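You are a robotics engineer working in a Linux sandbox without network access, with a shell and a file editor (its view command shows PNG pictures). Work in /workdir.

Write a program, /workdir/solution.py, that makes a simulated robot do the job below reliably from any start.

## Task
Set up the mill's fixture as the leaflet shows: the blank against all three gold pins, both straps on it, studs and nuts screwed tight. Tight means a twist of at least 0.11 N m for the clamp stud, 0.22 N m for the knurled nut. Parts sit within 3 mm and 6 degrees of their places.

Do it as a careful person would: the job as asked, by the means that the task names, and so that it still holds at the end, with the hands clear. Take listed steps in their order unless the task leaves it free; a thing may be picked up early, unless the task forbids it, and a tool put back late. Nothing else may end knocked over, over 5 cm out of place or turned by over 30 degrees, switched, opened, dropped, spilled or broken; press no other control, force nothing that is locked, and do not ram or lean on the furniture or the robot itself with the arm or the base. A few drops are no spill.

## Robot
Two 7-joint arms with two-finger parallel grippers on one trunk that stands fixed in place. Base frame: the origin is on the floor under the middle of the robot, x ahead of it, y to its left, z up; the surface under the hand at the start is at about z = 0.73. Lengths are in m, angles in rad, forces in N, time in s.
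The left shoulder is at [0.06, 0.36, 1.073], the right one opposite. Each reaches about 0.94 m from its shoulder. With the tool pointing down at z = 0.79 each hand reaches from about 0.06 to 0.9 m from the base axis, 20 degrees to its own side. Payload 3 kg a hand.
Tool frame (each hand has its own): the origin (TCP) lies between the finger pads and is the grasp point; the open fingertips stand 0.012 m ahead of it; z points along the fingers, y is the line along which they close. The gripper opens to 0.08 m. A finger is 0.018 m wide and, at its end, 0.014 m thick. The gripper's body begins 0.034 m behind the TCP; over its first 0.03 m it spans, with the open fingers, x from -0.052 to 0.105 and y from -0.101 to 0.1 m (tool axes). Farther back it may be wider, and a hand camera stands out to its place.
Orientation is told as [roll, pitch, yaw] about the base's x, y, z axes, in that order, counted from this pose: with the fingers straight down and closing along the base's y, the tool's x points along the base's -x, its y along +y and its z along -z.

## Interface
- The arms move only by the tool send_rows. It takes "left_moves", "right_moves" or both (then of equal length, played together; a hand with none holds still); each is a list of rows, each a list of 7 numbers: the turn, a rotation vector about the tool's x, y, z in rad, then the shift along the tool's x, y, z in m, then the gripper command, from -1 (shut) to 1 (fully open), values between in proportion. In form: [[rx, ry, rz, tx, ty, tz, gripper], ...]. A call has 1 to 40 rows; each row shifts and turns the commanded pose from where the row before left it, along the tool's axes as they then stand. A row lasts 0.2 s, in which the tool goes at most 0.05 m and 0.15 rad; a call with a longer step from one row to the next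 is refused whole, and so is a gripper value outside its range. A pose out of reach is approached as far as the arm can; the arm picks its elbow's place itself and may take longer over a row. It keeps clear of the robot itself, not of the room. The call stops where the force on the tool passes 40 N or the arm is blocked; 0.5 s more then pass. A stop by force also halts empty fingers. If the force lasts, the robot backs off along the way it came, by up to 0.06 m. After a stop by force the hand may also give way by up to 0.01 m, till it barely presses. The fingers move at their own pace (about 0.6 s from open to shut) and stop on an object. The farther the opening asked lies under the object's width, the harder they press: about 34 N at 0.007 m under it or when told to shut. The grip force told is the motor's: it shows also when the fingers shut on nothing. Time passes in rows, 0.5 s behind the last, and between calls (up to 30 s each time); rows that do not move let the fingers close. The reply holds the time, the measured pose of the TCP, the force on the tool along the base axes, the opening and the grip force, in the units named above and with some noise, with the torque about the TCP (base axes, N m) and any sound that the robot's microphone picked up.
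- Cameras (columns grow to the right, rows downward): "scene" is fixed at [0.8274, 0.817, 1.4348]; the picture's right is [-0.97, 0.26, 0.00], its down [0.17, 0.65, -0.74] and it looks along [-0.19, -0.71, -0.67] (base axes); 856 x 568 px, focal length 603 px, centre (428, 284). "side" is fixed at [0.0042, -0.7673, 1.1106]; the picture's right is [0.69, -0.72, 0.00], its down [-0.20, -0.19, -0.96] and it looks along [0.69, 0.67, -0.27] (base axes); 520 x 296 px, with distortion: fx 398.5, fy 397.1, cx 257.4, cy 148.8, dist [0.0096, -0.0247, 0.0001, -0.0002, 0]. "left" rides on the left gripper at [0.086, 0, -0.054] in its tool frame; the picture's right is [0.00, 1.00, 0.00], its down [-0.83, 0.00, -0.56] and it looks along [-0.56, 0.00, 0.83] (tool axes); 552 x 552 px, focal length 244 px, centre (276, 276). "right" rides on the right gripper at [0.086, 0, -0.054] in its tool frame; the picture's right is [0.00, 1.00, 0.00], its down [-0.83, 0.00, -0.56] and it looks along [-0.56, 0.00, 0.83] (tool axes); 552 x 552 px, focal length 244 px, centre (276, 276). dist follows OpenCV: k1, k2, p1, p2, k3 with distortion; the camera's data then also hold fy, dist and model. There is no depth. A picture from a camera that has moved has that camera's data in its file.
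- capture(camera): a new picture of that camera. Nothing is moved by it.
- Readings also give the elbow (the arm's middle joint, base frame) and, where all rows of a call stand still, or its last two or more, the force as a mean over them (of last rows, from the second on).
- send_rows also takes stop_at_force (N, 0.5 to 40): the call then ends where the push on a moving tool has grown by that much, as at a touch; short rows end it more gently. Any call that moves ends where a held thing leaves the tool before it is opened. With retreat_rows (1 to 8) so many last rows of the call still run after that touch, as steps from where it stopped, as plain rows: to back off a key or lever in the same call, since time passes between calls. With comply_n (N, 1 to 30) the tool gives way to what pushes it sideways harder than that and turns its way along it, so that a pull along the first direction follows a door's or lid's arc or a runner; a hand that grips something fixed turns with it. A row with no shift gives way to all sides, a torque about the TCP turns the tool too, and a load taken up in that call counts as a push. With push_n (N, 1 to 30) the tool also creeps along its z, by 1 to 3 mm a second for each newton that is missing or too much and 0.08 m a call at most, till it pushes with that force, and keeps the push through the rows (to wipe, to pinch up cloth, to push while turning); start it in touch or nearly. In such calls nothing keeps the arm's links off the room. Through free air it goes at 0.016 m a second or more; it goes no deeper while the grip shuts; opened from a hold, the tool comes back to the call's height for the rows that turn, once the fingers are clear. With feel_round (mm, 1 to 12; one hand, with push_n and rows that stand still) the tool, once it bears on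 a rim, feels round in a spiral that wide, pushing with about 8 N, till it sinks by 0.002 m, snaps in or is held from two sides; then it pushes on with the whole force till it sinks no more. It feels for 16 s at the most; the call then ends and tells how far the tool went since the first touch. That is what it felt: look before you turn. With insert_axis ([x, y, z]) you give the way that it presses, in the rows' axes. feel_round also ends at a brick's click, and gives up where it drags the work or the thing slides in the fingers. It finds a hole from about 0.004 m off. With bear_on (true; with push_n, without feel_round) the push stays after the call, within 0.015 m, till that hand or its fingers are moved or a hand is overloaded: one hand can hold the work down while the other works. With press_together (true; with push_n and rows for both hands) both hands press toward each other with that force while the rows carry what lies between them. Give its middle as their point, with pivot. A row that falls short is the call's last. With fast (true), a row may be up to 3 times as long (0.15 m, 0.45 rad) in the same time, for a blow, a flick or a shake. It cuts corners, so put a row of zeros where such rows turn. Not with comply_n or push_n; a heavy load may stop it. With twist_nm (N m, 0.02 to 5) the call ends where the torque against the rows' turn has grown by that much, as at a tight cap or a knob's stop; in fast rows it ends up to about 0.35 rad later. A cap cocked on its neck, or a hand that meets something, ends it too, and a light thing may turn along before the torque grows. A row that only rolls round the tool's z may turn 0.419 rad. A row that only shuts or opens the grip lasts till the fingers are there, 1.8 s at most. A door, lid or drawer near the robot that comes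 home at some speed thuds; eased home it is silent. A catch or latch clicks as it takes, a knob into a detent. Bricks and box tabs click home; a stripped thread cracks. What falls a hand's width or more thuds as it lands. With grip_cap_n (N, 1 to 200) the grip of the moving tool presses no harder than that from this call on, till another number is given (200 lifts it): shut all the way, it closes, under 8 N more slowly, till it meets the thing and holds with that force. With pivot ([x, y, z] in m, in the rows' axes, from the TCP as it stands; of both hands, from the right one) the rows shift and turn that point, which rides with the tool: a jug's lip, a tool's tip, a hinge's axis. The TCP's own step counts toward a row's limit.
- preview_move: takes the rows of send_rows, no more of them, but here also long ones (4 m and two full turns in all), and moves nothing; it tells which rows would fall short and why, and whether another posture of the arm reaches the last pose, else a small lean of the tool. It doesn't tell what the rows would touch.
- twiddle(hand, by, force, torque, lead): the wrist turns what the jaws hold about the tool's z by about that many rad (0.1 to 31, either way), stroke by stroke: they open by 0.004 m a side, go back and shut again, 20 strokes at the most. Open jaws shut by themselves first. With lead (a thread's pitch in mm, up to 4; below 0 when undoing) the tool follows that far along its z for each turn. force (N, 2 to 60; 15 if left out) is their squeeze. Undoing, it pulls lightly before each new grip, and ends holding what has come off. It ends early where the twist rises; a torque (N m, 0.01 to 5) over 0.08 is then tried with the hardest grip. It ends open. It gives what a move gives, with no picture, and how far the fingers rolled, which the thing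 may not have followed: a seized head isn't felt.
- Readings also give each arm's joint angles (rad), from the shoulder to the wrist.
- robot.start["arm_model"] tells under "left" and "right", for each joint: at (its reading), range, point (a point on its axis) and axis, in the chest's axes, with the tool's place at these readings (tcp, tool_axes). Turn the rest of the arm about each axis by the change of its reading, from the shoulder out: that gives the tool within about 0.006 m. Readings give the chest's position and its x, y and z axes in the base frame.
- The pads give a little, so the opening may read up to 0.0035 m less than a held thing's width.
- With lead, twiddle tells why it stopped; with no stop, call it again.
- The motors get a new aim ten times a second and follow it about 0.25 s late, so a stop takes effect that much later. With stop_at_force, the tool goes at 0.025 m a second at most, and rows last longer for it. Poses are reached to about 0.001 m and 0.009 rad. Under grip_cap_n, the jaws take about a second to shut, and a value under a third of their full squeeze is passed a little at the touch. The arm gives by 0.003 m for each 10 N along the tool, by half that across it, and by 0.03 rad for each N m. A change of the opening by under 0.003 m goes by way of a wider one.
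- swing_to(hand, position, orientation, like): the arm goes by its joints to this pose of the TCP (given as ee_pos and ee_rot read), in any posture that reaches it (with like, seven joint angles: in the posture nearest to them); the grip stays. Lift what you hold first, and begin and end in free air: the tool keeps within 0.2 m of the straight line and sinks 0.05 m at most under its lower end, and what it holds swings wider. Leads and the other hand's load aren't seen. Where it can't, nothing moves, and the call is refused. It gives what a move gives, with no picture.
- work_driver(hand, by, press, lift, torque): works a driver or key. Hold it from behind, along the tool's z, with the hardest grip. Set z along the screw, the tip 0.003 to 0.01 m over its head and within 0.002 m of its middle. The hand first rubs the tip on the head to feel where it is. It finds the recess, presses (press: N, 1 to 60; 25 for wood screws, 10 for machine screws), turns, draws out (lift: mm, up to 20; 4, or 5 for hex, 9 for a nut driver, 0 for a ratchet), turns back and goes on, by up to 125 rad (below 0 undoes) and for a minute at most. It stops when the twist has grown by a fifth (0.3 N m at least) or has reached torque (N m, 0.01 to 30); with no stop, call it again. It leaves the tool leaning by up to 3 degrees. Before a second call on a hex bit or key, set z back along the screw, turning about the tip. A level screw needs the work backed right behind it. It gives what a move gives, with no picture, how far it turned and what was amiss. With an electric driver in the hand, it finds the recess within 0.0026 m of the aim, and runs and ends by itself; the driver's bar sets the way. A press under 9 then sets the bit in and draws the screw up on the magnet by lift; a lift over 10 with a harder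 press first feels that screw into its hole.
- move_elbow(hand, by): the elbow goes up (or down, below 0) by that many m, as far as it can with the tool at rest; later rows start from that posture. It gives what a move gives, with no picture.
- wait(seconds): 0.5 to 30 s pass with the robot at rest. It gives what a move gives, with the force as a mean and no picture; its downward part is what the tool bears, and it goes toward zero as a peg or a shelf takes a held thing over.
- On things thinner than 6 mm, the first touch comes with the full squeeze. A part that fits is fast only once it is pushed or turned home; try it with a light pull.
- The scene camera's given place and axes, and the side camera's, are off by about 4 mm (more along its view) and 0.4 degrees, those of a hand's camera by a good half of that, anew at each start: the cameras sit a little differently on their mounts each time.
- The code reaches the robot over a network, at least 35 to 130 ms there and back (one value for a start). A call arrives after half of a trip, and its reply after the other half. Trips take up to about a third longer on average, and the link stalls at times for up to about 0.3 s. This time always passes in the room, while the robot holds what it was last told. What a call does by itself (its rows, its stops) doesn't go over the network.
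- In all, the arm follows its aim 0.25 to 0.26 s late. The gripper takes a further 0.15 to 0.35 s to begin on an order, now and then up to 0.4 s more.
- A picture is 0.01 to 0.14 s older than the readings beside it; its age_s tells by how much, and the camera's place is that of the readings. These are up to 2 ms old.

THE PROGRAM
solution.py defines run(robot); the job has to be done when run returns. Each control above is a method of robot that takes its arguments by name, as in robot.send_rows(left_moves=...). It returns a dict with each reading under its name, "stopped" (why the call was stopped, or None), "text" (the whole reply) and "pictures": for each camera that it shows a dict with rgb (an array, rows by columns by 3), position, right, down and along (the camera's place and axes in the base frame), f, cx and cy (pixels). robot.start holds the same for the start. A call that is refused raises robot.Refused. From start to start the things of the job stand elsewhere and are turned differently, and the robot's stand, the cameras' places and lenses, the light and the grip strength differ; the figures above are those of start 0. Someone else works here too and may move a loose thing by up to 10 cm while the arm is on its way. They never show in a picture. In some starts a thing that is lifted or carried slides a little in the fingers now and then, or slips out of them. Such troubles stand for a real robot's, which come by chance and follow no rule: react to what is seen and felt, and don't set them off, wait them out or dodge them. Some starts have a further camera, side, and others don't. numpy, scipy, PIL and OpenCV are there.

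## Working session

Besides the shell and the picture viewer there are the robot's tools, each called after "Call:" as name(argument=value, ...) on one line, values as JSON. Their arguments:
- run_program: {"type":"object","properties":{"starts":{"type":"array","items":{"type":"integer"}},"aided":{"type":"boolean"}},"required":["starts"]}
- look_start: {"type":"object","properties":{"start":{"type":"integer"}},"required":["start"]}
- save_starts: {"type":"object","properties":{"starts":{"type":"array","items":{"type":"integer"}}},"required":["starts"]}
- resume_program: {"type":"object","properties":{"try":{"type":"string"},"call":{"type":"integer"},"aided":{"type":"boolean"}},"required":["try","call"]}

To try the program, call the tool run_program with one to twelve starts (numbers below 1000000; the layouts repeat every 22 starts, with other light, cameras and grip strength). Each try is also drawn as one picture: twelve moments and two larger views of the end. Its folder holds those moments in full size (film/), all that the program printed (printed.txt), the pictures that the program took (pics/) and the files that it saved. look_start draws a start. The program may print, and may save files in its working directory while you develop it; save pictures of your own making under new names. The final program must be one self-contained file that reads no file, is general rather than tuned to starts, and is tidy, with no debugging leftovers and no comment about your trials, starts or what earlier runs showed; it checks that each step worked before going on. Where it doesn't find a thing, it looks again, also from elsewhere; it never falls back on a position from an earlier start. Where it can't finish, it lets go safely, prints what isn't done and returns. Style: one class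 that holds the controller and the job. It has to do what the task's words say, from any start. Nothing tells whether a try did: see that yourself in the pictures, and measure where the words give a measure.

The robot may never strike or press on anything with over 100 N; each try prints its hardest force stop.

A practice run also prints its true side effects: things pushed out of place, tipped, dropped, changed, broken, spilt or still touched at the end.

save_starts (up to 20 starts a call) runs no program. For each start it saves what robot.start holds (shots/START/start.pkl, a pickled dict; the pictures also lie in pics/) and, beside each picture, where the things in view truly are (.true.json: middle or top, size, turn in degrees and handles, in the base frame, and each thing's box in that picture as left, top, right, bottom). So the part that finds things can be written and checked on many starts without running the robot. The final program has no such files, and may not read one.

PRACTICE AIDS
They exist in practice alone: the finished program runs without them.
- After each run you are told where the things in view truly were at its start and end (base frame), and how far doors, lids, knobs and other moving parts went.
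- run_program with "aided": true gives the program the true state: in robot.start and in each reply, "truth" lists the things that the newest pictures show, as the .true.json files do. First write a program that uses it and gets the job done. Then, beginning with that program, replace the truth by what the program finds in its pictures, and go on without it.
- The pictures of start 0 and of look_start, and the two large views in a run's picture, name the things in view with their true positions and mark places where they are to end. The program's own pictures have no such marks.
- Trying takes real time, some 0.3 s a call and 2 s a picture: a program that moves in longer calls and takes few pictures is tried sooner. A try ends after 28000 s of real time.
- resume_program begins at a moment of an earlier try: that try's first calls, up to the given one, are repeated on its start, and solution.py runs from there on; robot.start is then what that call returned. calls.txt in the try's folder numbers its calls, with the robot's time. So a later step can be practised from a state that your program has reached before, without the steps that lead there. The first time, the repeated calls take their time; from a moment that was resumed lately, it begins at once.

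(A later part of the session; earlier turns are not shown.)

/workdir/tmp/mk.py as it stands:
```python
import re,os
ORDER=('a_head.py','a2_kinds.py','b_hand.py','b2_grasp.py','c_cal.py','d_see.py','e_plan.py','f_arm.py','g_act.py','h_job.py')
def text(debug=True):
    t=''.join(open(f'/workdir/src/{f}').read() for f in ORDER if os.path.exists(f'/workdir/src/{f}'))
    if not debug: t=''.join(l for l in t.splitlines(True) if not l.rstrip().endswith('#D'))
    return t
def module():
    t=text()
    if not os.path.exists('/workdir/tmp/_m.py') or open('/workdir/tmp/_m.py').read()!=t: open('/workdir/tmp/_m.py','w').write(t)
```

```bash
cd /workdir; cat src/g_act* src/h_job*
```

```text
    # Finding a part again

    def survey(self, point, distance):
        """Pictures of a point from three sides."""
        reach = {hand: np.linalg.norm(point - self.shoulder[hand]) - 0.1 * (hand == self.active) for hand in HANDS}
        hand, views = min(reach, key=reach.get), []
        for yaw in (1.3, 0, -1.3):
            self.travel(hand, self.viewpoint(hand, point, 0, yaw, distance), 80)
            views.append(self.look(hand))
            keep_view("survey", views[-1])  #D
        return views

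    def inspect(self, part, point, radius, distance):
        """Looks for a part round a point, and for those of its neighbours that are no longer where they were."""
        views = self.survey(point, distance)
        strays = [(other, other.pose) for other in self.loose() if other is not part and other.pose is not None
                  and np.linalg.norm(middle_of(other) - point) < 0.1
                  and self.match(views, other.shape, other.pose) < LIKELY]
        for other, _ in strays:
            other.pose, other.inspected = None, False
        self.hide_parts(views, [other for other in self.parts if other is not part])
        for other, pose in strays:
            other.pose = pose
        self.search([part], views, self.area_round(point, radius), thorough=True)
        log("inspect", part.name, point * 1000, radius, "->", part.score, *describe(part), "strays", [o.name for o, _ in strays])  #D
        for other, pose in strays:
            self.search([other], views, self.area_round(point, 0.14), thorough=True)
            log("stray", other.name, other.score, *describe(other))  #D
            if other.score < CLEAR:
                other.pose = pose

    def area_round(self, point, radius):
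        corners = np.round(self.cells(point + [[-radius], [radius]], AREA)[:, ::-1]).clip(0, GRID)
        return (corners * CELL + [AREA[0], AREA[2]]).T.ravel()

    def find(self, part, point):
        """Finds a part and its exact pose: near a point, else round about, else anywhere on the table."""
        for attempt in range(4):
            if point is not None:
                self.inspect(part, point, 0.05, 0.17)
                if part.score > CLEAR - 0.03 * attempt and np.abs(middle_of(part) - point)[:2].max() < 0.04:
                    part.inspected = True
                    return
            if attempt == 0 and point is not None:
                self.inspect(part, point, 0.16, 0.28)
            elif attempt < 3:
                self.search_table(part, (0, 0.9, -0.9)[attempt])
            point = None if part.pose is None else middle_of(part)
        raise RuntimeError(f"a {part.name} cannot be found")

    def search_table(self, part, yaw):
        hands = sorted(HANDS, key=lambda hand: hand != self.active)
        views = [view for hand in hands for view in self.sweep(hand, yaw)]
        self.hide_parts(views, [other for other in self.parts if other is not part])
        self.search([part], views, thorough=True)

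    # Taking and leaving

    def grab(self, move, force=200):
        """Comes down over a part that is seen to be there and shuts the fingers; tells whether they hold it."""
        hand, part, grasp, opening = move.hand, move.part, move.grasp, move.opening
        if not self.travel(hand, shifted(move.source @ grasp.pose, move.entry + HOVER * UP), opening):
            return False
        view = self.look(hand)
        turns = part.shape.folds or abs(move.source[2, 2]) < 0.9
        seen = self.fit([view], part.shape, move.source, (0.004, 0.004, 1e-5, 1e-4, 1e-4, 0.1 if turns else 1e-4),
                        (7, 4, 2, 1.5))
        score, agrees = self.match([view], part.shape, seen), apart(part.shape, seen, move.source) < 4 * MM
        keep_view("hover_" + part.name, view, name_=part.name, prior=move.source, pose=seen)  #D
        log("hover", part.name, "score", score, "moved", (seen - move.source)[:3, 3] * 1000, apart(part.shape, seen, move.source) * 1000)  #D
        if score < 0.15 or not (part.inspected or agrees and score > LIKELY):
            return False
        part.pose = seen if agrees else move.source
        tool = part.pose @ grasp.pose
        entry, via = shifted(tool, move.entry), None
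        self.straight(hand, shifted(entry, (HOVER - 0.012) * UP))
        if self.straight(hand, entry, stop_at_force=4):
            self.rise(hand, 0.7 * MM)
        log("down", (self.tool(hand) - entry)[:3, 3] * 1000, self.state[hand + "_ft_force"])  #D
        if self.tool(hand)[2, 3] - tool[2, 3] < 3.5 * MM:
            if move.entry.any():
                via = self.aim[hand]
                self.straight(hand, shifted(via, -move.entry), stop_at_force=4)
            self.grip(hand, 0, grip_cap_n=force)
            log("gripped", self.width(hand), grasp.width, self.state[hand + "_ft_force"], self.state[hand + "_finger_force"])  #D
            if self.holds(hand) and (grasp.rough or self.grips_as_planned(move)):
                part.held = np.linalg.solve(self.tool(hand), part.pose)
                part.held[1, 3] -= carry(part.held, part.shape.middle)[1]
                part.origin = part.pose if part.origin is None else part.origin
                return True
        self.let_go(hand, opening, via)
        return False

    def take(self, move):
        """Grips a part and lifts it; tells whether it is in the hand."""
        hand = move.hand
        if not self.grab(move):
            return False
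        if move.shift.any():
            self.rise(hand, 2 * MM)
            self.straight(hand, shifted(self.aim[hand], move.shift), stop_at_force=15)
        if not self.rise(hand, 0.03, stop_at_force=15) and self.holds(hand):
            log("lifted", self.width(hand), self.state[hand + "_ft_force"])  #D
            self.carrying = move
            return True
        self.let_go(hand, move.opening)
        return False

    def holds(self, hand):
        return 3 < self.width(hand) and self.opening[hand] == 0

    def grips_as_planned(self, move):
        return -3.5 < self.width(move.hand) - move.grasp.width < 1.5

    def let_go(self, hand, opening, via=None):
        self.grip(hand, opening, grip_cap_n=200)
        self.carrying = None
        if via is not None:
            self.straight(hand, via, stop_at_force=15)
        self.rise(hand, HOVER, stop_at_force=15)

    def check_hold(self, move):
        """Measures how the part sits between the fingers; tells whether that is still as it was gripped."""
        part, view, tool = move.part, self.look(move.hand), self.tool(move.hand)
        pose = self.track([view], part.shape, tool @ part.held, tool[:3, [2, 0, 1]], sink=0.2 * MM, trust=0.2)
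        held = np.linalg.solve(tool, pose)
        slide = np.linalg.norm(carry(held, part.shape.middle) - carry(part.held, part.shape.middle))
        twist = np.linalg.norm(rotvec(held[:3, :3] @ part.held[:3, :3].T))
        keep_view("held_" + part.name, view, name_=part.name, prior=tool @ part.held, pose=pose, tool=tool)  #D
        log("held", part.name, "edges", self.edge_match([view], part.shape, tool @ part.held)[0], self.edge_match([view], part.shape, pose)[0], "shift", (carry(held, part.shape.middle) - carry(part.held, part.shape.middle)) * 1000, "turn", np.degrees(twist), "w", self.width(move.hand), "SLID" * int(slide > 2.5 * MM or twist > 0.07))  #D
        part.held = held
        return slide < 2.5 * MM and twist < 0.07 and self.grips_as_planned(move)

    def leave(self, move):
        """Brings the held part to its goal and lets go of it there; tells whether it got there."""
        hand, part, goal = move.hand, move.part, move.goal
        target = self.as_seen(hand, shifted(move.target, goal.shift))
        thread = goal.final and SCREWS.get(part.name)
        if thread:
            target = self.wound_back(hand, target @ np.linalg.inv(part.held), target) @ part.held
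        allowed = goal.depth + 4 * MM if thread else goal.drop + 3 * MM if goal.depth else np.inf

        def tool_at(height):
            return shifted(target, height * UP) @ np.linalg.inv(part.held)

        def short():
            return (self.tool(hand) @ part.held - target)[2, 3]

        for attempt in range(3):
            if not self.travel(hand, tool_at(goal.depth + 0.025), load=part) or not self.holds(hand):
                return False
            if not self.check_hold(move) and goal.final:
                return False
            self.straight(hand, tool_at(goal.depth + 0.013))
            self.straight(hand, tool_at(goal.depth + 0.006))
            self.straight(hand, tool_at(goal.drop or -6 * MM), stop_at_force=goal.push)
            log("touch", short() * 1000, (self.tool(hand) - tool_at(0))[:2, 3] * 1000, self.state[hand + "_ft_force"])  #D
            if self.holds(hand) and (short() > allowed or thread and attempt):
                self.send(hand, [self.aim[hand]] * 2, push_n=max(goal.push, 8), feel_round=3,
                          insert_axis=(-self.aim[hand][2, :3]).tolist())
                log("felt", short() * 1000, (self.tool(hand) - tool_at(0))[:2, 3] * 1000, self.state[hand + "_ft_force"])  #D
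                if part.name == "strap" and short() < allowed:
                    self.straight(hand, tool_at(2 * MM), 2 * MM, stop_at_force=15)
                    self.straight(hand, tool_at(-MM), stop_at_force=10)
                    log("squared", short() * 1000, (self.tool(hand) - tool_at(0))[:2, 3] * 1000, self.state[hand + "_ft_force"])  #D
            if not self.holds(hand):
                return False
            if short() < allowed and (not thread or self.start_thread(hand, target)):
                break
            self.rise(hand, goal.depth + 0.02 - short(), stop_at_force=15)
        else:
            return False
        if goal.drop and short() < goal.drop - 2 * MM:
            self.rise(hand, goal.drop - 2 * MM - short())
        self.seat(move, target)
        return True

    def seat(self, move, target):
        """Screws down or beds the held part if it needs that, and lets go of it."""
        hand, part, opening = move.hand, move.part, move.grasp.width + 2 * move.goal.gap
        if move.goal.final and part.name in SCREWS:
            self.carrying, opening = None, SCREWS[part.name].width + 2 * TAKING_GAP
            self.screw_home(move, target)
            self.tighten(hand, part.name, target)
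        elif move.goal.final and part.name == "blank":
            self.bed_blank(hand)
        part.pose = move.target
        self.let_go(hand, opening)

    def set_down(self, move):
        """Leaves the held part in the open, or else where it came from."""
        part, maps, side = move.part, self.height_maps(move.part), HANDS.index(move.hand)
        choices = [(5, move.source, station([move.source], shift=move.shift))]
        for place in self.stopovers(part, [(rest, None) for rest in part.shape.rests[:2]], maps):
            risks, turns = self.rate(place, [move.grasp], maps)
            choices.append((risks[side, 0], place.poses[turns[side, 0]], place))
        _, target, goal = min(choices, key=lambda choice: choice[0])
        log("SET DOWN", part.name, target[:3, 3] * 1000)  #D
        return self.leave(Record(**vars(move) | dict(goal=goal, target=target)))

    def drag_clear(self, part):
        """Pinches a part that cannot be taken where it lies, and drags it into the open."""
        move = self.plan_drag(part, False) or self.plan_drag(part, True)
        log("DRAG", part.name, move and (move.hand, move.risk, move.grasp.width, move.shift * 1000, move.entry.any()))  #D
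        if not move:
            raise RuntimeError(f"no grip takes a {part.name} to its place")
        if self.grab(move, force=12):
            end = shifted(self.aim[move.hand], move.shift + MM * UP)
            stopped = self.straight(move.hand, end, 0.005, stop_at_force=10)
            part.pose = self.tool(move.hand) @ part.held
            self.let_go(move.hand, move.opening, end if stopped and move.entry.any() else None)
        else:
            part.misses.append(move.source @ move.grasp.pose)
        self.find(part, middle_of(part))

    # Screwing and bedding

    def wound_back(self, hand, tool, axis):
        """A tool pose turned back about an upright axis, as far as the wrist goes."""
        angle = ROLL_SPAN + SIDE[hand] * (MID_ROLL - self.posture(hand, tool[None]).roll[0])
        return swung(tool, axis[:3, 3], angle * UP)

    def start_thread(self, hand, axis):
        """Turns a stud or nut under a light push; tells whether it then stands a light pull."""
        poses = [swung(self.aim[hand], axis[:3, 3], -angle * UP) for angle in np.linspace(0, 2 * ROLL_SPAN, 39)[1:]]
        self.send(hand, poses, push_n=6, twist_nm=0.15)
        brief(self, hand, "started")  #D
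        if not self.holds(hand):
            return False
        stopped = self.straight(hand, shifted(self.aim[hand], 8 * MM * UP), 2 * MM, stop_at_force=8)
        brief(self, hand, "pulled")  #D
        return (stopped or self.state[f"{hand}_ft_force"][2] < -5) and self.holds(hand)

    def wind_back(self, hand, axis, height, opening):
        """Opens the fingers, rolls the wrist back for a whole stroke and centres the hand on an axis."""
        start = self.wound_back(hand, frame(axis[:3, 3] + height * UP, DOWN_POSE), axis)
        start = start @ frame(axes=turn(z=ROLL_SPAN - STROKE / 2))
        turned = (rotvec(start[:3, :3].T @ self.aim[hand][:3, :3])[2] + 0.1) % (2 * np.pi) - 0.1
        self.grip(hand, opening)
        self.straight(hand, start @ frame(axes=turn(z=turned)))
        self.send(hand, [self.aim[hand] @ frame(axes=turn(z=-angle)) for angle in np.linspace(0, turned, 16)[1:]])

    def screw_home(self, move, axis):
        """Runs a started stud or nut down with a grip that slips at the seat."""
        hand, thread = move.hand, SCREWS[move.part.name]
        height = (self.tool(hand) @ move.part.held - axis)[2, 3]
        while height > -LEAD:
            self.wind_back(hand, axis, max(height, 0) + move.grasp.pose[2, 3], move.opening)
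            self.grip(hand, 0, grip_cap_n=thread.clutch)
            stroke = [self.aim[hand] @ frame(UP * LEAD * angle / (2 * np.pi), turn(z=angle))
                      for angle in np.linspace(0, STROKE, 15)[1:]]
            stopped = self.send(hand, stroke, twist_nm=0.09)
            brief(self, hand, "stroke %.1f" % (height * 1000))  #D
            height -= LEAD * STROKE / (2 * np.pi)
            if stopped and height < LEAD:
                break

    def tighten(self, hand, name, axis):
        """Tightens a stud or nut by its knurl."""
        thread = SCREWS[name]
        self.wind_back(hand, axis, (self.aim[hand] - axis)[2, 3], thread.width + 2 * TAKING_GAP)
        if self.rise(hand, thread.knurl - (self.aim[hand] - axis)[2, 3], stop_at_force=4):
            self.rise(hand, MM)
        for torque in thread.torques:
            self.grip(hand, 0, grip_cap_n=200)
            brief(self, hand, "knurl")  #D
            if abs(self.width(hand) - thread.width) > 4:
                break
            self.note(hand, self.robot.twiddle(hand=hand, by=6, force=30, torque=torque, lead=LEAD / MM))
            if "torque" in (self.state["stopped"] or ""):
                return
        self.let_go(hand, thread.width + 2 * TAKING_GAP)
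        raise RuntimeError(f"a {name} does not come tight")

    def bed_blank(self, hand):
        """Slides the held blank till the pins stop it, then eases off so that they stand upright against it."""
        axes, stops = self.plate[hand][:3, :3], np.zeros(3)
        for index, way in enumerate(axes.T[:2]):
            self.straight(hand, shifted(self.aim[hand], 10 * MM * way), 0.8 * MM, stop_at_force=5)
            stops[index] = self.tool(hand)[:3, 3] @ way - PIN_PLAY[index]
            brief(self, hand, "slid")  #D
            self.straight(hand, shifted(self.aim[hand], -1.8 * MM * way))
        for _ in range(10):
            tool = self.tool(hand)
            error = axes @ ((stops - tool[:3, 3] @ axes) * [1, 1, 0])
            askew = np.arctan(axes[:, 1] @ tool[:3, 1] / (axes[:, 0] @ tool[:3, 1]))
            log("creep", error * 1000, askew * 1000)  #D
            if np.linalg.norm(error) < 0.2 * MM and abs(askew) < 0.003:
                break
            step = error * min(1, 0.4 * MM / (np.linalg.norm(error) + 1e-9))
            self.send(hand, [shifted(swung(self.aim[hand], tool[:3, 3], -np.clip(askew, -0.004, 0.004) * UP), step)])

    # Checking

    def as_seen(self, hand, pose):
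        """A pose near the fixture, as one hand measures it."""
        return self.plate[hand] @ np.linalg.solve(self.fixture, pose)

    def locate(self, part, views):
        """The pose of a part that is seen in or just over its place, else None."""
        hand, shape = views[0].hand, part.shape
        place = self.as_seen(hand, min(part.goal.poses, key=lambda pose: apart(shape, pose, part.pose)))
        if part.name in SHIFTABLE:
            fits = [self.track(views, shape, place)]
        else:
            fits = [self.fit(views, shape, shifted(place, height * UP), (0.0007, 0.0007, 0.003, 1e-4, 1e-4, 1e-4))
                    for height in (0, 0.5 * part.goal.depth, part.goal.depth)]
        scores = [self.edge_match(views, shape, pose)[0] - 0.05 * (pose is not fits[0]) for pose in fits]
        seen = fits[np.argmax(scores)]
        keep_view("placed_" + part.name, views[-1], name_=part.name, prior=place, pose=seen)  #D
        log("placed", part.name, len(views), "edges", np.array(scores), "off", (seen - place)[:3, 3] * 1000, np.degrees(rotvec(seen[:3, :3] @ place[:3, :3].T)[2]))  #D
        return self.fixture @ np.linalg.solve(self.plate[hand], seen) if max(scores) > 0.33 else None

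    def sits_right(self, part, pose):
        if part.name == "blank":
            pins = carry(np.linalg.solve(pose, self.fixture), np.c_[PINS, np.zeros(3)] * MM) / MM
            gaps = (np.abs(pins[:, :2]) - (60, 25)).max(1) - 8
            log("gaps", gaps)  #D
            return gaps.max() < 0.4 and np.linalg.norm((pose - self.fixture)[:2, 3]) < 2.8 * MM
        place = min(part.goal.poses, key=lambda place: apart(part.shape, place, pose))
        twist = np.linalg.norm(rotvec(pose[:3, :3] @ place[:3, :3].T))
        return np.linalg.norm((pose - place)[:3, 3]) < 2.2 * MM and twist < 0.055

    def confirm(self, part, views=None):
        """Makes sure by sight that a part sits in its place; else sets it right, or notes it as loose."""
        seen, goal = views and self.locate(part, views), part.goal
        for _ in range(4):
            if seen is None or not self.sits_right(part, seen):
                seen = self.locate(part, self.survey(middle_of(part), 0.18))
            if seen is not None and self.sits_right(part, seen):
                return
            if seen is None or part.name in PEGS:
                self.find(part, middle_of(part))
            else:
                part.pose, part.inspected = seen, True
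            distance = np.linalg.norm((part.pose - goal.poses[0])[:3, 3])
            if not (part.name in SHIFTABLE and distance < 0.012 or part.name in SCREWS and seen is not None):
                part.goal = None
                return
            self.reseat(part)
        raise RuntimeError(f"a {part.name} does not stay in its place")

    def reseat(self, part):
        """Without lifting it, shifts the blank or a strap back to its place, or screws a stud or nut on down."""
        move = self.plan(part, [part.goal])
        log("RESEAT", part.name, move and move.goal.final)  #D
        if move and move.goal.final and self.grab(move):
            target = self.as_seen(move.hand, move.target)
            if part.name in SHIFTABLE:
                tool = shifted(target, move.goal.shift / 2) @ np.linalg.inv(part.held)
                self.straight(move.hand, tool, 2 * MM, stop_at_force=12)
            self.seat(move, target)

    def review(self, names):
        """Checks that the parts of these sorts have kept their places."""
        views = self.survey(self.fixture[:3, 3] + 0.045 * UP, 0.2)
        for part in self.parts:
            if part.name in names:
                self.confirm(part, views)

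    # The job

    def loose(self):
        return [part for part in self.parts if part.shape.faces and part.goal is None]

    def carry_out(self, move):
        """Takes a part to the move's goal, and finds it again if that goes wrong."""
        hand, part = move.hand, move.part
        log("MOVE", part.name, hand, "final" if move.goal.final else "relay", "risk", move.risk, "grasp", move.grasp.risk, move.grasp.width, move.grasp.pose[:3, 3] * 1000, "tilts", np.degrees(np.arccos([-(pose @ move.grasp.pose)[2, 2] for pose in (move.source, move.target)])), "from", move.source[:3, 3] * 1000, "to", move.target[:3, 3] * 1000, "shift", move.shift * 1000)  #D
        if not self.take(move):
            part.misses.append(move.source @ move.grasp.pose)
            self.find(part, middle_of(part))
            return
        part.inspected, part.score = False, 1
        arrived = self.leave(move)
        if not arrived and self.holds(hand) and self.set_down(move):
            self.find(part, middle_of(part))
            return
        if not arrived:
            log("LOST", part.name)  #D
            part.pose = self.tool(hand) @ part.held
            self.let_go(hand, move.opening)
        if move.goal.final and np.linalg.norm((part.pose - move.target)[:2, 3]) < 0.03:
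            part.goal = move.goal
            self.confirm(part, [self.look(hand)] if arrived and part.name != "blank" else None)
        elif not arrived:
            self.find(part, middle_of(part) * [1, 1, 0] + (self.table + 0.03) * UP)

    def due(self):
        """The sort of part that the leaflet asks for next, or None."""
        loose = {part.name for part in self.loose()}
        return next((name for name, *_ in STEPS if name in loose), None)

    def advance(self, name):
        """Makes one move with a loose part of this sort, the hardest to handle first."""
        loose = [part for part in self.loose() if part.name == name]
        for part in loose:
            if part.pose is None:
                self.find(part, None)
            elif not part.inspected and (part.score < CLEAR or part.pose[2, 2] < 0.999):
                self.find(part, middle_of(part))
        goals = [self.goal(*step) for step in STEPS if step[0] == name]
        free = [goal for goal in goals
                if not any(part.goal and np.array_equal(part.goal.poses, goal.poses) for part in self.parts)]
        moves = [move for part in loose if (move := self.plan(part, free))]
        if moves:
            self.carry_out(max(moves, key=lambda move: move.risk))
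        elif not loose[0].inspected:
            self.find(loose[0], middle_of(loose[0]))
        else:
            self.drag_clear(loose[0])

    def assemble(self):
        """Follows the leaflet step by step, and goes back to a step that turns out not to have held."""
        tries = {name: 8 + 6 * shape.count for name, shape in KINDS.items()}
        while True:
            checkpoint(self)  #D
            if self.due() in REVIEWS:
                self.review(REVIEWS[self.due()])
            name = self.due()
            if name is None:
                return
            if tries[name] == 0:
                raise RuntimeError(f"a {name} does not go into its place")
            tries[name] -= 1
            self.advance(name)

    def work(self):
        try:
            resumed(self)  #D
            self.get_bearings()
            for p in self.parts: log(p.name, *describe(p), p.score)  #D
            self.assemble()
            print("The fixture is set up.")
            log("DONE")  #D
        except (RuntimeError, self.robot.Refused) as trouble:
            log("TROUBLE", trouble)  #D
            loose = ", ".join(part.name for part in self.loose()) or "nothing"
            print(f"Not finished: {trouble}. Still loose: {loose}.")
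        with contextlib.suppress(self.robot.Refused):
            if self.carrying:
                self.set_down(self.carrying)
            if self.active:
                self.park(self.active)


def run(robot):
    cv2.setNumThreads(1)
    job = FixtureJob(robot)
    attach(job)  #D
    job.work()
```

```bash
cd /workdir/tmp; cp -r ../src src_025; cat ed.py; cat t55.py; cat t54.py; cat t44.py; cat ../dev/dbg.py
```

```text
def sub(f,a,b,n=1):
    f=f if f.startswith('/') else '/workdir/src/'+f
    t=open(f).read(); assert t.count(a)==n,(f,a[:60],t.count(a)); open(f,'w').write(t.replace(a,b))
def between(f,a,b,new):
    f=f if f.startswith('/') else '/workdir/src/'+f
    t=open(f).read(); assert t.count(a)==1,(f,a,t.count(a)); i=t.index(a); j=t.index(b,i+1) if b else len(t); open(f,'w').write(t[:i]+new+t[j:])
from rp import *
for f in sorted(glob.glob('case_*.pkl')):
    R,i=pickle.load(open(f,'rb')); j=load(sorted(glob.glob(R+'*_cp.z'))[-1]); p=j.parts[i]; p.misses=[]; t=time.time()
    m=j.plan_drag(p,False) or j.plan_drag(p,True)
    if m:
        T=p.pose@m.grasp.pose; print(f,p.name,m.hand,'risk %.1f/%.1f'%(m.risk,m.grasp.risk),'w',m.grasp.width,'tilt %.0f'%tilt(T),'tcp',(T[:3,3]-j.fixture[:3,3])*1000,'y',T[:3,1],'shift',m.shift*1000,m.entry.any(),'%.0fs'%(time.time()-t))
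    else: print(f,None)
from rp import *
ims=[]
for run,call,name in [a.split(':') for a in sys.argv[1:]]:
    R=f'/workdir/runs/{run}/'; j=load(sorted(glob.glob(R+'*_cp.z'))[-1])
    p=[q for q in j.loose() if q.name==name and q.inspected][-1]
    pts=carry(np.linalg.solve(j.fixture,p.pose),p.shape.points)*1000; print(run,name,pts.min(0),pts.max(0),j.fixture[:3,3]*1000)
    ims.append(mapimg(j,p,middle_of(p),.16,400)); pickle.dump((R,[q is p for q in j.parts].index(True)),open(f'case_{run}.pkl','wb'))
g.grid(ims,4)
from off import *
np.set_printoptions(precision=0,suppress=True)
rng=np.random.default_rng(int(sys.argv[1])); N=int(sys.argv[2])
CASES=[('ball',1),('pin',1),('button',1),('button',2),('post',1),('stud',1),('block',1),('washer',0),('nut',0),('nut',2),('strap',0)]
def stage(run,name):
    for fn in sorted(glob.glob(f'/workdir/runs/{run}/*_cp.z')):
        j=load(fn)
        if j.due()==name: return j
def graspable(j,p):
    maps=j.height_maps(p)
    return np.isfinite(j.rate(station(spun(p.pose,p.shape.folds or SPINS),gap=2,shift=j.way_out(p,maps)),grasps_of(p.name),maps)[0]).any()
tot=np.zeros(4,int); fails=[]
for run in ('023_start22','023_start20','023_start23'):
  for name,ri in CASES:
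    j=stage(run,name); p=[q for q in j.loose() if q.name==name][0]; sh=p.shape; maps=j.height_maps(p); res=[]
    while len(res)<N:
        xy=j.fixture[:2,3]+rng.uniform([-.2,-.4],[.17,.4])
        pose=frame(np.r_[xy,j.table],turn(z=rng.uniform(0,6.3)))@resting(sh,sh.rests[ri])
        if j.intrusion(maps,np.eye(4)[None],shadow(carry(pose,sh.points))+(j.table+.003)*UP)[0,0]>0: continue
        if not j.bench[tuple(np.round(j.cells(pose[:3,3],AREA)[::-1]).astype(int))]: continue
        p.pose=pose; k=0; p.misses=[]
        while not graspable(j,p):
            m=(j.plan_drag(p,False) or j.plan_drag(p,True)) if k<5 else None
            if m is None: k=-1-k; break
            p.pose=shifted(p.pose,m.shift); k+=1
        res.append(k); tot[3 if k<0 else min(k,2)]+=1
        if k<0: fails.append((run,name,ri,pose,k))
print('direct, one drag, more, fail',tot)
for f in fails: print(f[0],f[1],f[2],(f[3][:2,3]-stage(f[0],'stud').fixture[:2,3])*1000,f[4])
pickle.dump(fails,open('fails.pkl','wb'))
import numpy as np, cv2, os, time, pickle
_S={'f':None,'job':None,'n':0}
np.set_printoptions(suppress=True,precision=2,linewidth=200)
def log(*a):
    j=_S['job']
    if j is None: return
    if _S['f'] is None: _S['f']=open('log.txt','w',buffering=1); _S['t0']=time.time()
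    print('%4d %6.1f %5.0f %4.0f'%(_S['n'],j.state['clock'],time.time()-_S['t0'],time.process_time()),*[('%.2f'%x if isinstance(x,(float,np.floating)) else x) for x in a],file=_S['f'])
class Counted:
    def __init__(s,r): s.r=r; s.start=r.start; s.Refused=r.Refused
    def __getattr__(s,k):
        f=getattr(s.r,k)
        def g(**kw):
            _S['n']+=1; r=f(**kw)
            if r.get('stopped') or 'ound' in r.get('text','') and k!='capture':
                log('   ..',k,{a:b for a,b in kw.items() if 'moves' not in a},'|',' '.join(l for l in r['text'].split('\n') if not l.startswith(('left_','right_','chest','clock','left joints','right joints')))[:500])
            return r
        return g
def attach(j):
    _S['job']=j; j.robot=Counted(j.robot)
    if os.path.exists('/workdir/dev/stress.txt'): stress(j,*open('/workdir/dev/stress.txt').read().split())
def stress(j,p,salt,*names):
    """drops held parts on purpose, to practise the recovery"""
    rng=np.random.default_rng([int(salt),int(abs(j.state['left_ee_pos'][0]*7+j.state['right_ee_pos'][1])*1e5)])
    travel,send,take=j.travel,j.send,j.take; st={'due':False,'now':False,'n':{}}
    def take2(move):
        n=move.part.name
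        st['due']=rng.random()<float(p) and st['n'].get(id(move.part),0)<1 and (not names or n in names)
        return take(move)
    def travel2(hand,goal,opening=None,load=None):
        st['now']=load is not None and st['due']
        if st['now']: st['n'][id(load)]=1; st['name']=load.name
        st['due']=st['due'] and load is None
        return travel(hand,goal,opening,load)
    def send2(hand,poses,openings=None,**k):
        if not st['now'] or len(poses)<6: return send(hand,poses,openings,**k)
        st['now']=False; row=int(min(len(poses)-4,34,rng.uniform(0,20) if rng.random()<.75 else rng.uniform(0,len(poses))))
        o=np.zeros(row+4); o[row:]=j.width(hand)+6
        send(hand,[*poses[:row+2],poses[row+1],poses[row+1]],o); log('FORCED DROP',st['name'],'row',row,'of',len(poses),j.tool(hand)[:3,3]*1000)
        send(hand,[j.aim[hand]],0); return 'dropped'
    j.travel,j.send,j.take=travel2,send2,take2
def keep(name,**k):
    pickle.dump(k,open('%04d_%s.pkl'%(_S['n'],name),'wb'))
def keep_view(name,v,**k):
    cv2.imwrite('%04d_%s.png'%(_S['n'],name),v.rgb[:,:,::-1])
    keep(name,view={a:b for a,b in vars(v).items() if a not in('rgb','cover','labels','field')},**k)
FIELDS=('aim','doubt','opening','mount','plate','gains','table','fixture','active','bench','covered','clutter')
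def checkpoint(j,name='cp'):
    import zlib
    d={k:getattr(j,k) for k in FIELDS}; d['parts']=[{k:v for k,v in vars(p).items() if k!='shape'} for p in j.parts]
    open('%04d_%s.z'%(_S['n'],name),'wb').write(zlib.compress(pickle.dumps(d)))
def restore(j,fn):
    import zlib
    d=pickle.loads(zlib.decompress(open(fn,'rb').read()))
    for p,q in zip(j.parts,d.pop('parts')): vars(p).update(q|{'misses':q['misses'] if isinstance(q.get('misses'),list) else []})
    vars(j).update(d); _S['n']=int(os.path.basename(fn)[:4])
def describe(p):
    if p.pose is None: return [None]
    return [(p.pose[:3,:3]@p.shape.middle+p.pose[:3,3])*1000,'tilt %.0f'%np.degrees(np.arccos(np.clip(p.pose[2,2],-1,1)))]
def brief(j,h,tag=''):
    s=j.state; log(tag,'pos',np.array(s[h+'_ee_pos'])*1000,'q7 %.2f'%s[h+'_joint angles'][6],'F',s[h+'_ft_force'],'T',s[h+'_wrist_torque'],'w %.1f'%(s[h+'_width']*1000),'grip',s[h+'_finger_force'],s['stopped'])
def resumed(j):
    import zlib
    if j.state['clock']>1:
        def far(fn):
            d=pickle.loads(zlib.decompress(open(fn,'rb').read()))
            return sum(np.abs(d['aim'][h]-j.tool(h)).sum() for h in ('left','right'))
        fn=min(open('/workdir/dev/resume.txt').read().split(),key=far)
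        restore(j,fn); j.get_bearings=lambda:None; log('resumed',fn)
```

```bash
cd /workdir/tmp; export OMP_NUM_THREADS=1 OPENBLAS_NUM_THREADS=1; cat rp.py; cat off.py; python t54.py 025_start57:0:stud 025_start65:0:button 025_start67:0:washer
```

```text
"""replay of a run's pictures"""
from off import *
import v as V, g, json, re, os
np.set_printoptions(precision=2,suppress=True,linewidth=200)
class Run:
    def __init__(s,run):
        s.run=run; s.R=f'/workdir/runs/{run}/'
        calls=[int(l.split()[0]) for l in open(s.R+'calls.txt') if 'capture' in l]
        pics=[f for f in sorted(glob.glob(s.R+'pics/*.png'),key=lambda f:int(os.path.basename(f).split('_')[0])) if not os.path.basename(f).startswith('000')]
        assert len(calls)==len(pics),(len(calls),len(pics))
        s.pics=list(zip(calls,pics)); s.cps=sorted(glob.glob(s.R+'*_cp.z')); s.log=open(s.R+'log.txt').read().splitlines(); s.old=None
    def job(s,call):
        j=load([f for f in s.cps if int(os.path.basename(f)[:4])<call][-1])
        if s.old is None:
            j0=load(s.cps[0]); s.old=[s.view(j0,f) for _,f in s.pics[:24]]; s.origins=[(p.name,p.pose) for p in j0.parts if p.pose is not None]
        j.first_views=s.old
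        for p,q in zip(j.parts,load(s.cps[0]).parts):
            if not hasattr(p,'origin'): p.origin=q.pose
        return j
    def view(s,j,f,width=.08):
        c=json.load(open(f[:-4]+'.json')); c['rgb']=cv2.imread(f)[:,:,::-1]; h='left' if 'left' in os.path.basename(f) else 'right'
        v=j.make_view(h,c,width); j.label(v); j.hide_parts([v],[p for p in j.parts if 'tray' in p.name]); return v
    def views(s,j,call,n=3): return [s.view(j,f) for c,f in [x for x in s.pics if x[0]<=call][-n:]]
    def events(s):
        """(call,name,point,radius,score,src,sweep)"""
        src=None; last=None
        for l in s.log:
            w=l.split()
            if w[4]=='MOVE': src=(w[5],np.array(re.search(r'from \[([^\]]*)\]',l).group(1).split(),float)*MM,int(w[0]))
            if w[4]=='inspect':
                m=re.search(r'inspect (\w+) \[([^\]]*)\] ([\d.]+) -> ([\d.]+)',l)
                yield Record(call=int(w[0]),name=m.group(1),point=np.array(m.group(2).split(),float)*MM,radius=.035 if float(m.group(3))<.1 else .16,score=float(m.group(4)),src=src,line=l)
    def part(s,j,e):
        loose=[p for p in j.loose() if p.name==e.name] or [p for p in j.parts if p.name==e.name]
        at=e.src[1] if e.src and e.src[0]==e.name and e.src[2]>=_S['n'] else e.point
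        if e.src and e.src[2]==e.call: at=e.point
        return min(loose,key=lambda p:np.linalg.norm(p.pose[:3,3]-at) if p.pose is not None else 0)
from dbg import _S
import sys,pickle,cv2,numpy as np,zlib,glob,time; sys.path.insert(0,'/workdir/tmp')
import mk; mk.module()
from _m import *
def load(fn):
    j=FixtureJob.__new__(FixtureJob); j.shoulder={h:np.array([.06,.36*SIDE[h],1.073]) for h in HANDS}
    j.parts=[Record(name=name,shape=shape) for name,shape in KINDS.items() for _ in range(shape.count)]
    restore(j,fn); return j
def tilt(T): return np.degrees(np.arccos(-T[2,2]))
def show(pl):
    return None if pl is None else f"{pl.part.name}{'' if pl.goal.final else '>RELAY'}:{pl.hand[0]} {pl.risk:.1f}/{pl.grasp.risk:.1f} w{pl.grasp.width} t{tilt(pl.source@pl.grasp.pose):.0f}/{tilt(pl.target@pl.grasp.pose):.0f}"
def mapimg(j,without=None,c=None,r=.15,size=560):
    m=j.height_maps(without)[...,0]; im=cv2.applyColorMap(np.clip((m-j.table)/.12*255,0,255).astype(np.uint8),cv2.COLORMAP_TURBO)
    if without is not None and without.pose is not None:
        for b in without.shape.pieces: paint(im,2*j.cells(carry(without.pose,b.points),AREA),(255,255,255))
    if c is not None:
        u=2*j.cells(np.array(c),AREA); k=int(2*r/CELL); im=cv2.resize(cv2.getRectSubPix(im,(2*k,2*k),tuple(map(float,u))),(size,size),interpolation=cv2.INTER_NEAREST)
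    return np.ascontiguousarray(im[::-1,::-1])
025_start57 stud [-10.51 115.99 -60.  ] [ 11.58 199.07 -28.35] [714.5   30.03 790.39]
025_start65 button [-102.21  114.05  -60.  ] [-82.73 141.65 -42.43] [664.71 129.68 790.31]
025_start67 washer [ 141.83 -140.77  -60.  ] [ 167.81 -114.78  -55.  ] [ 615.12 -119.68  790.87]
```

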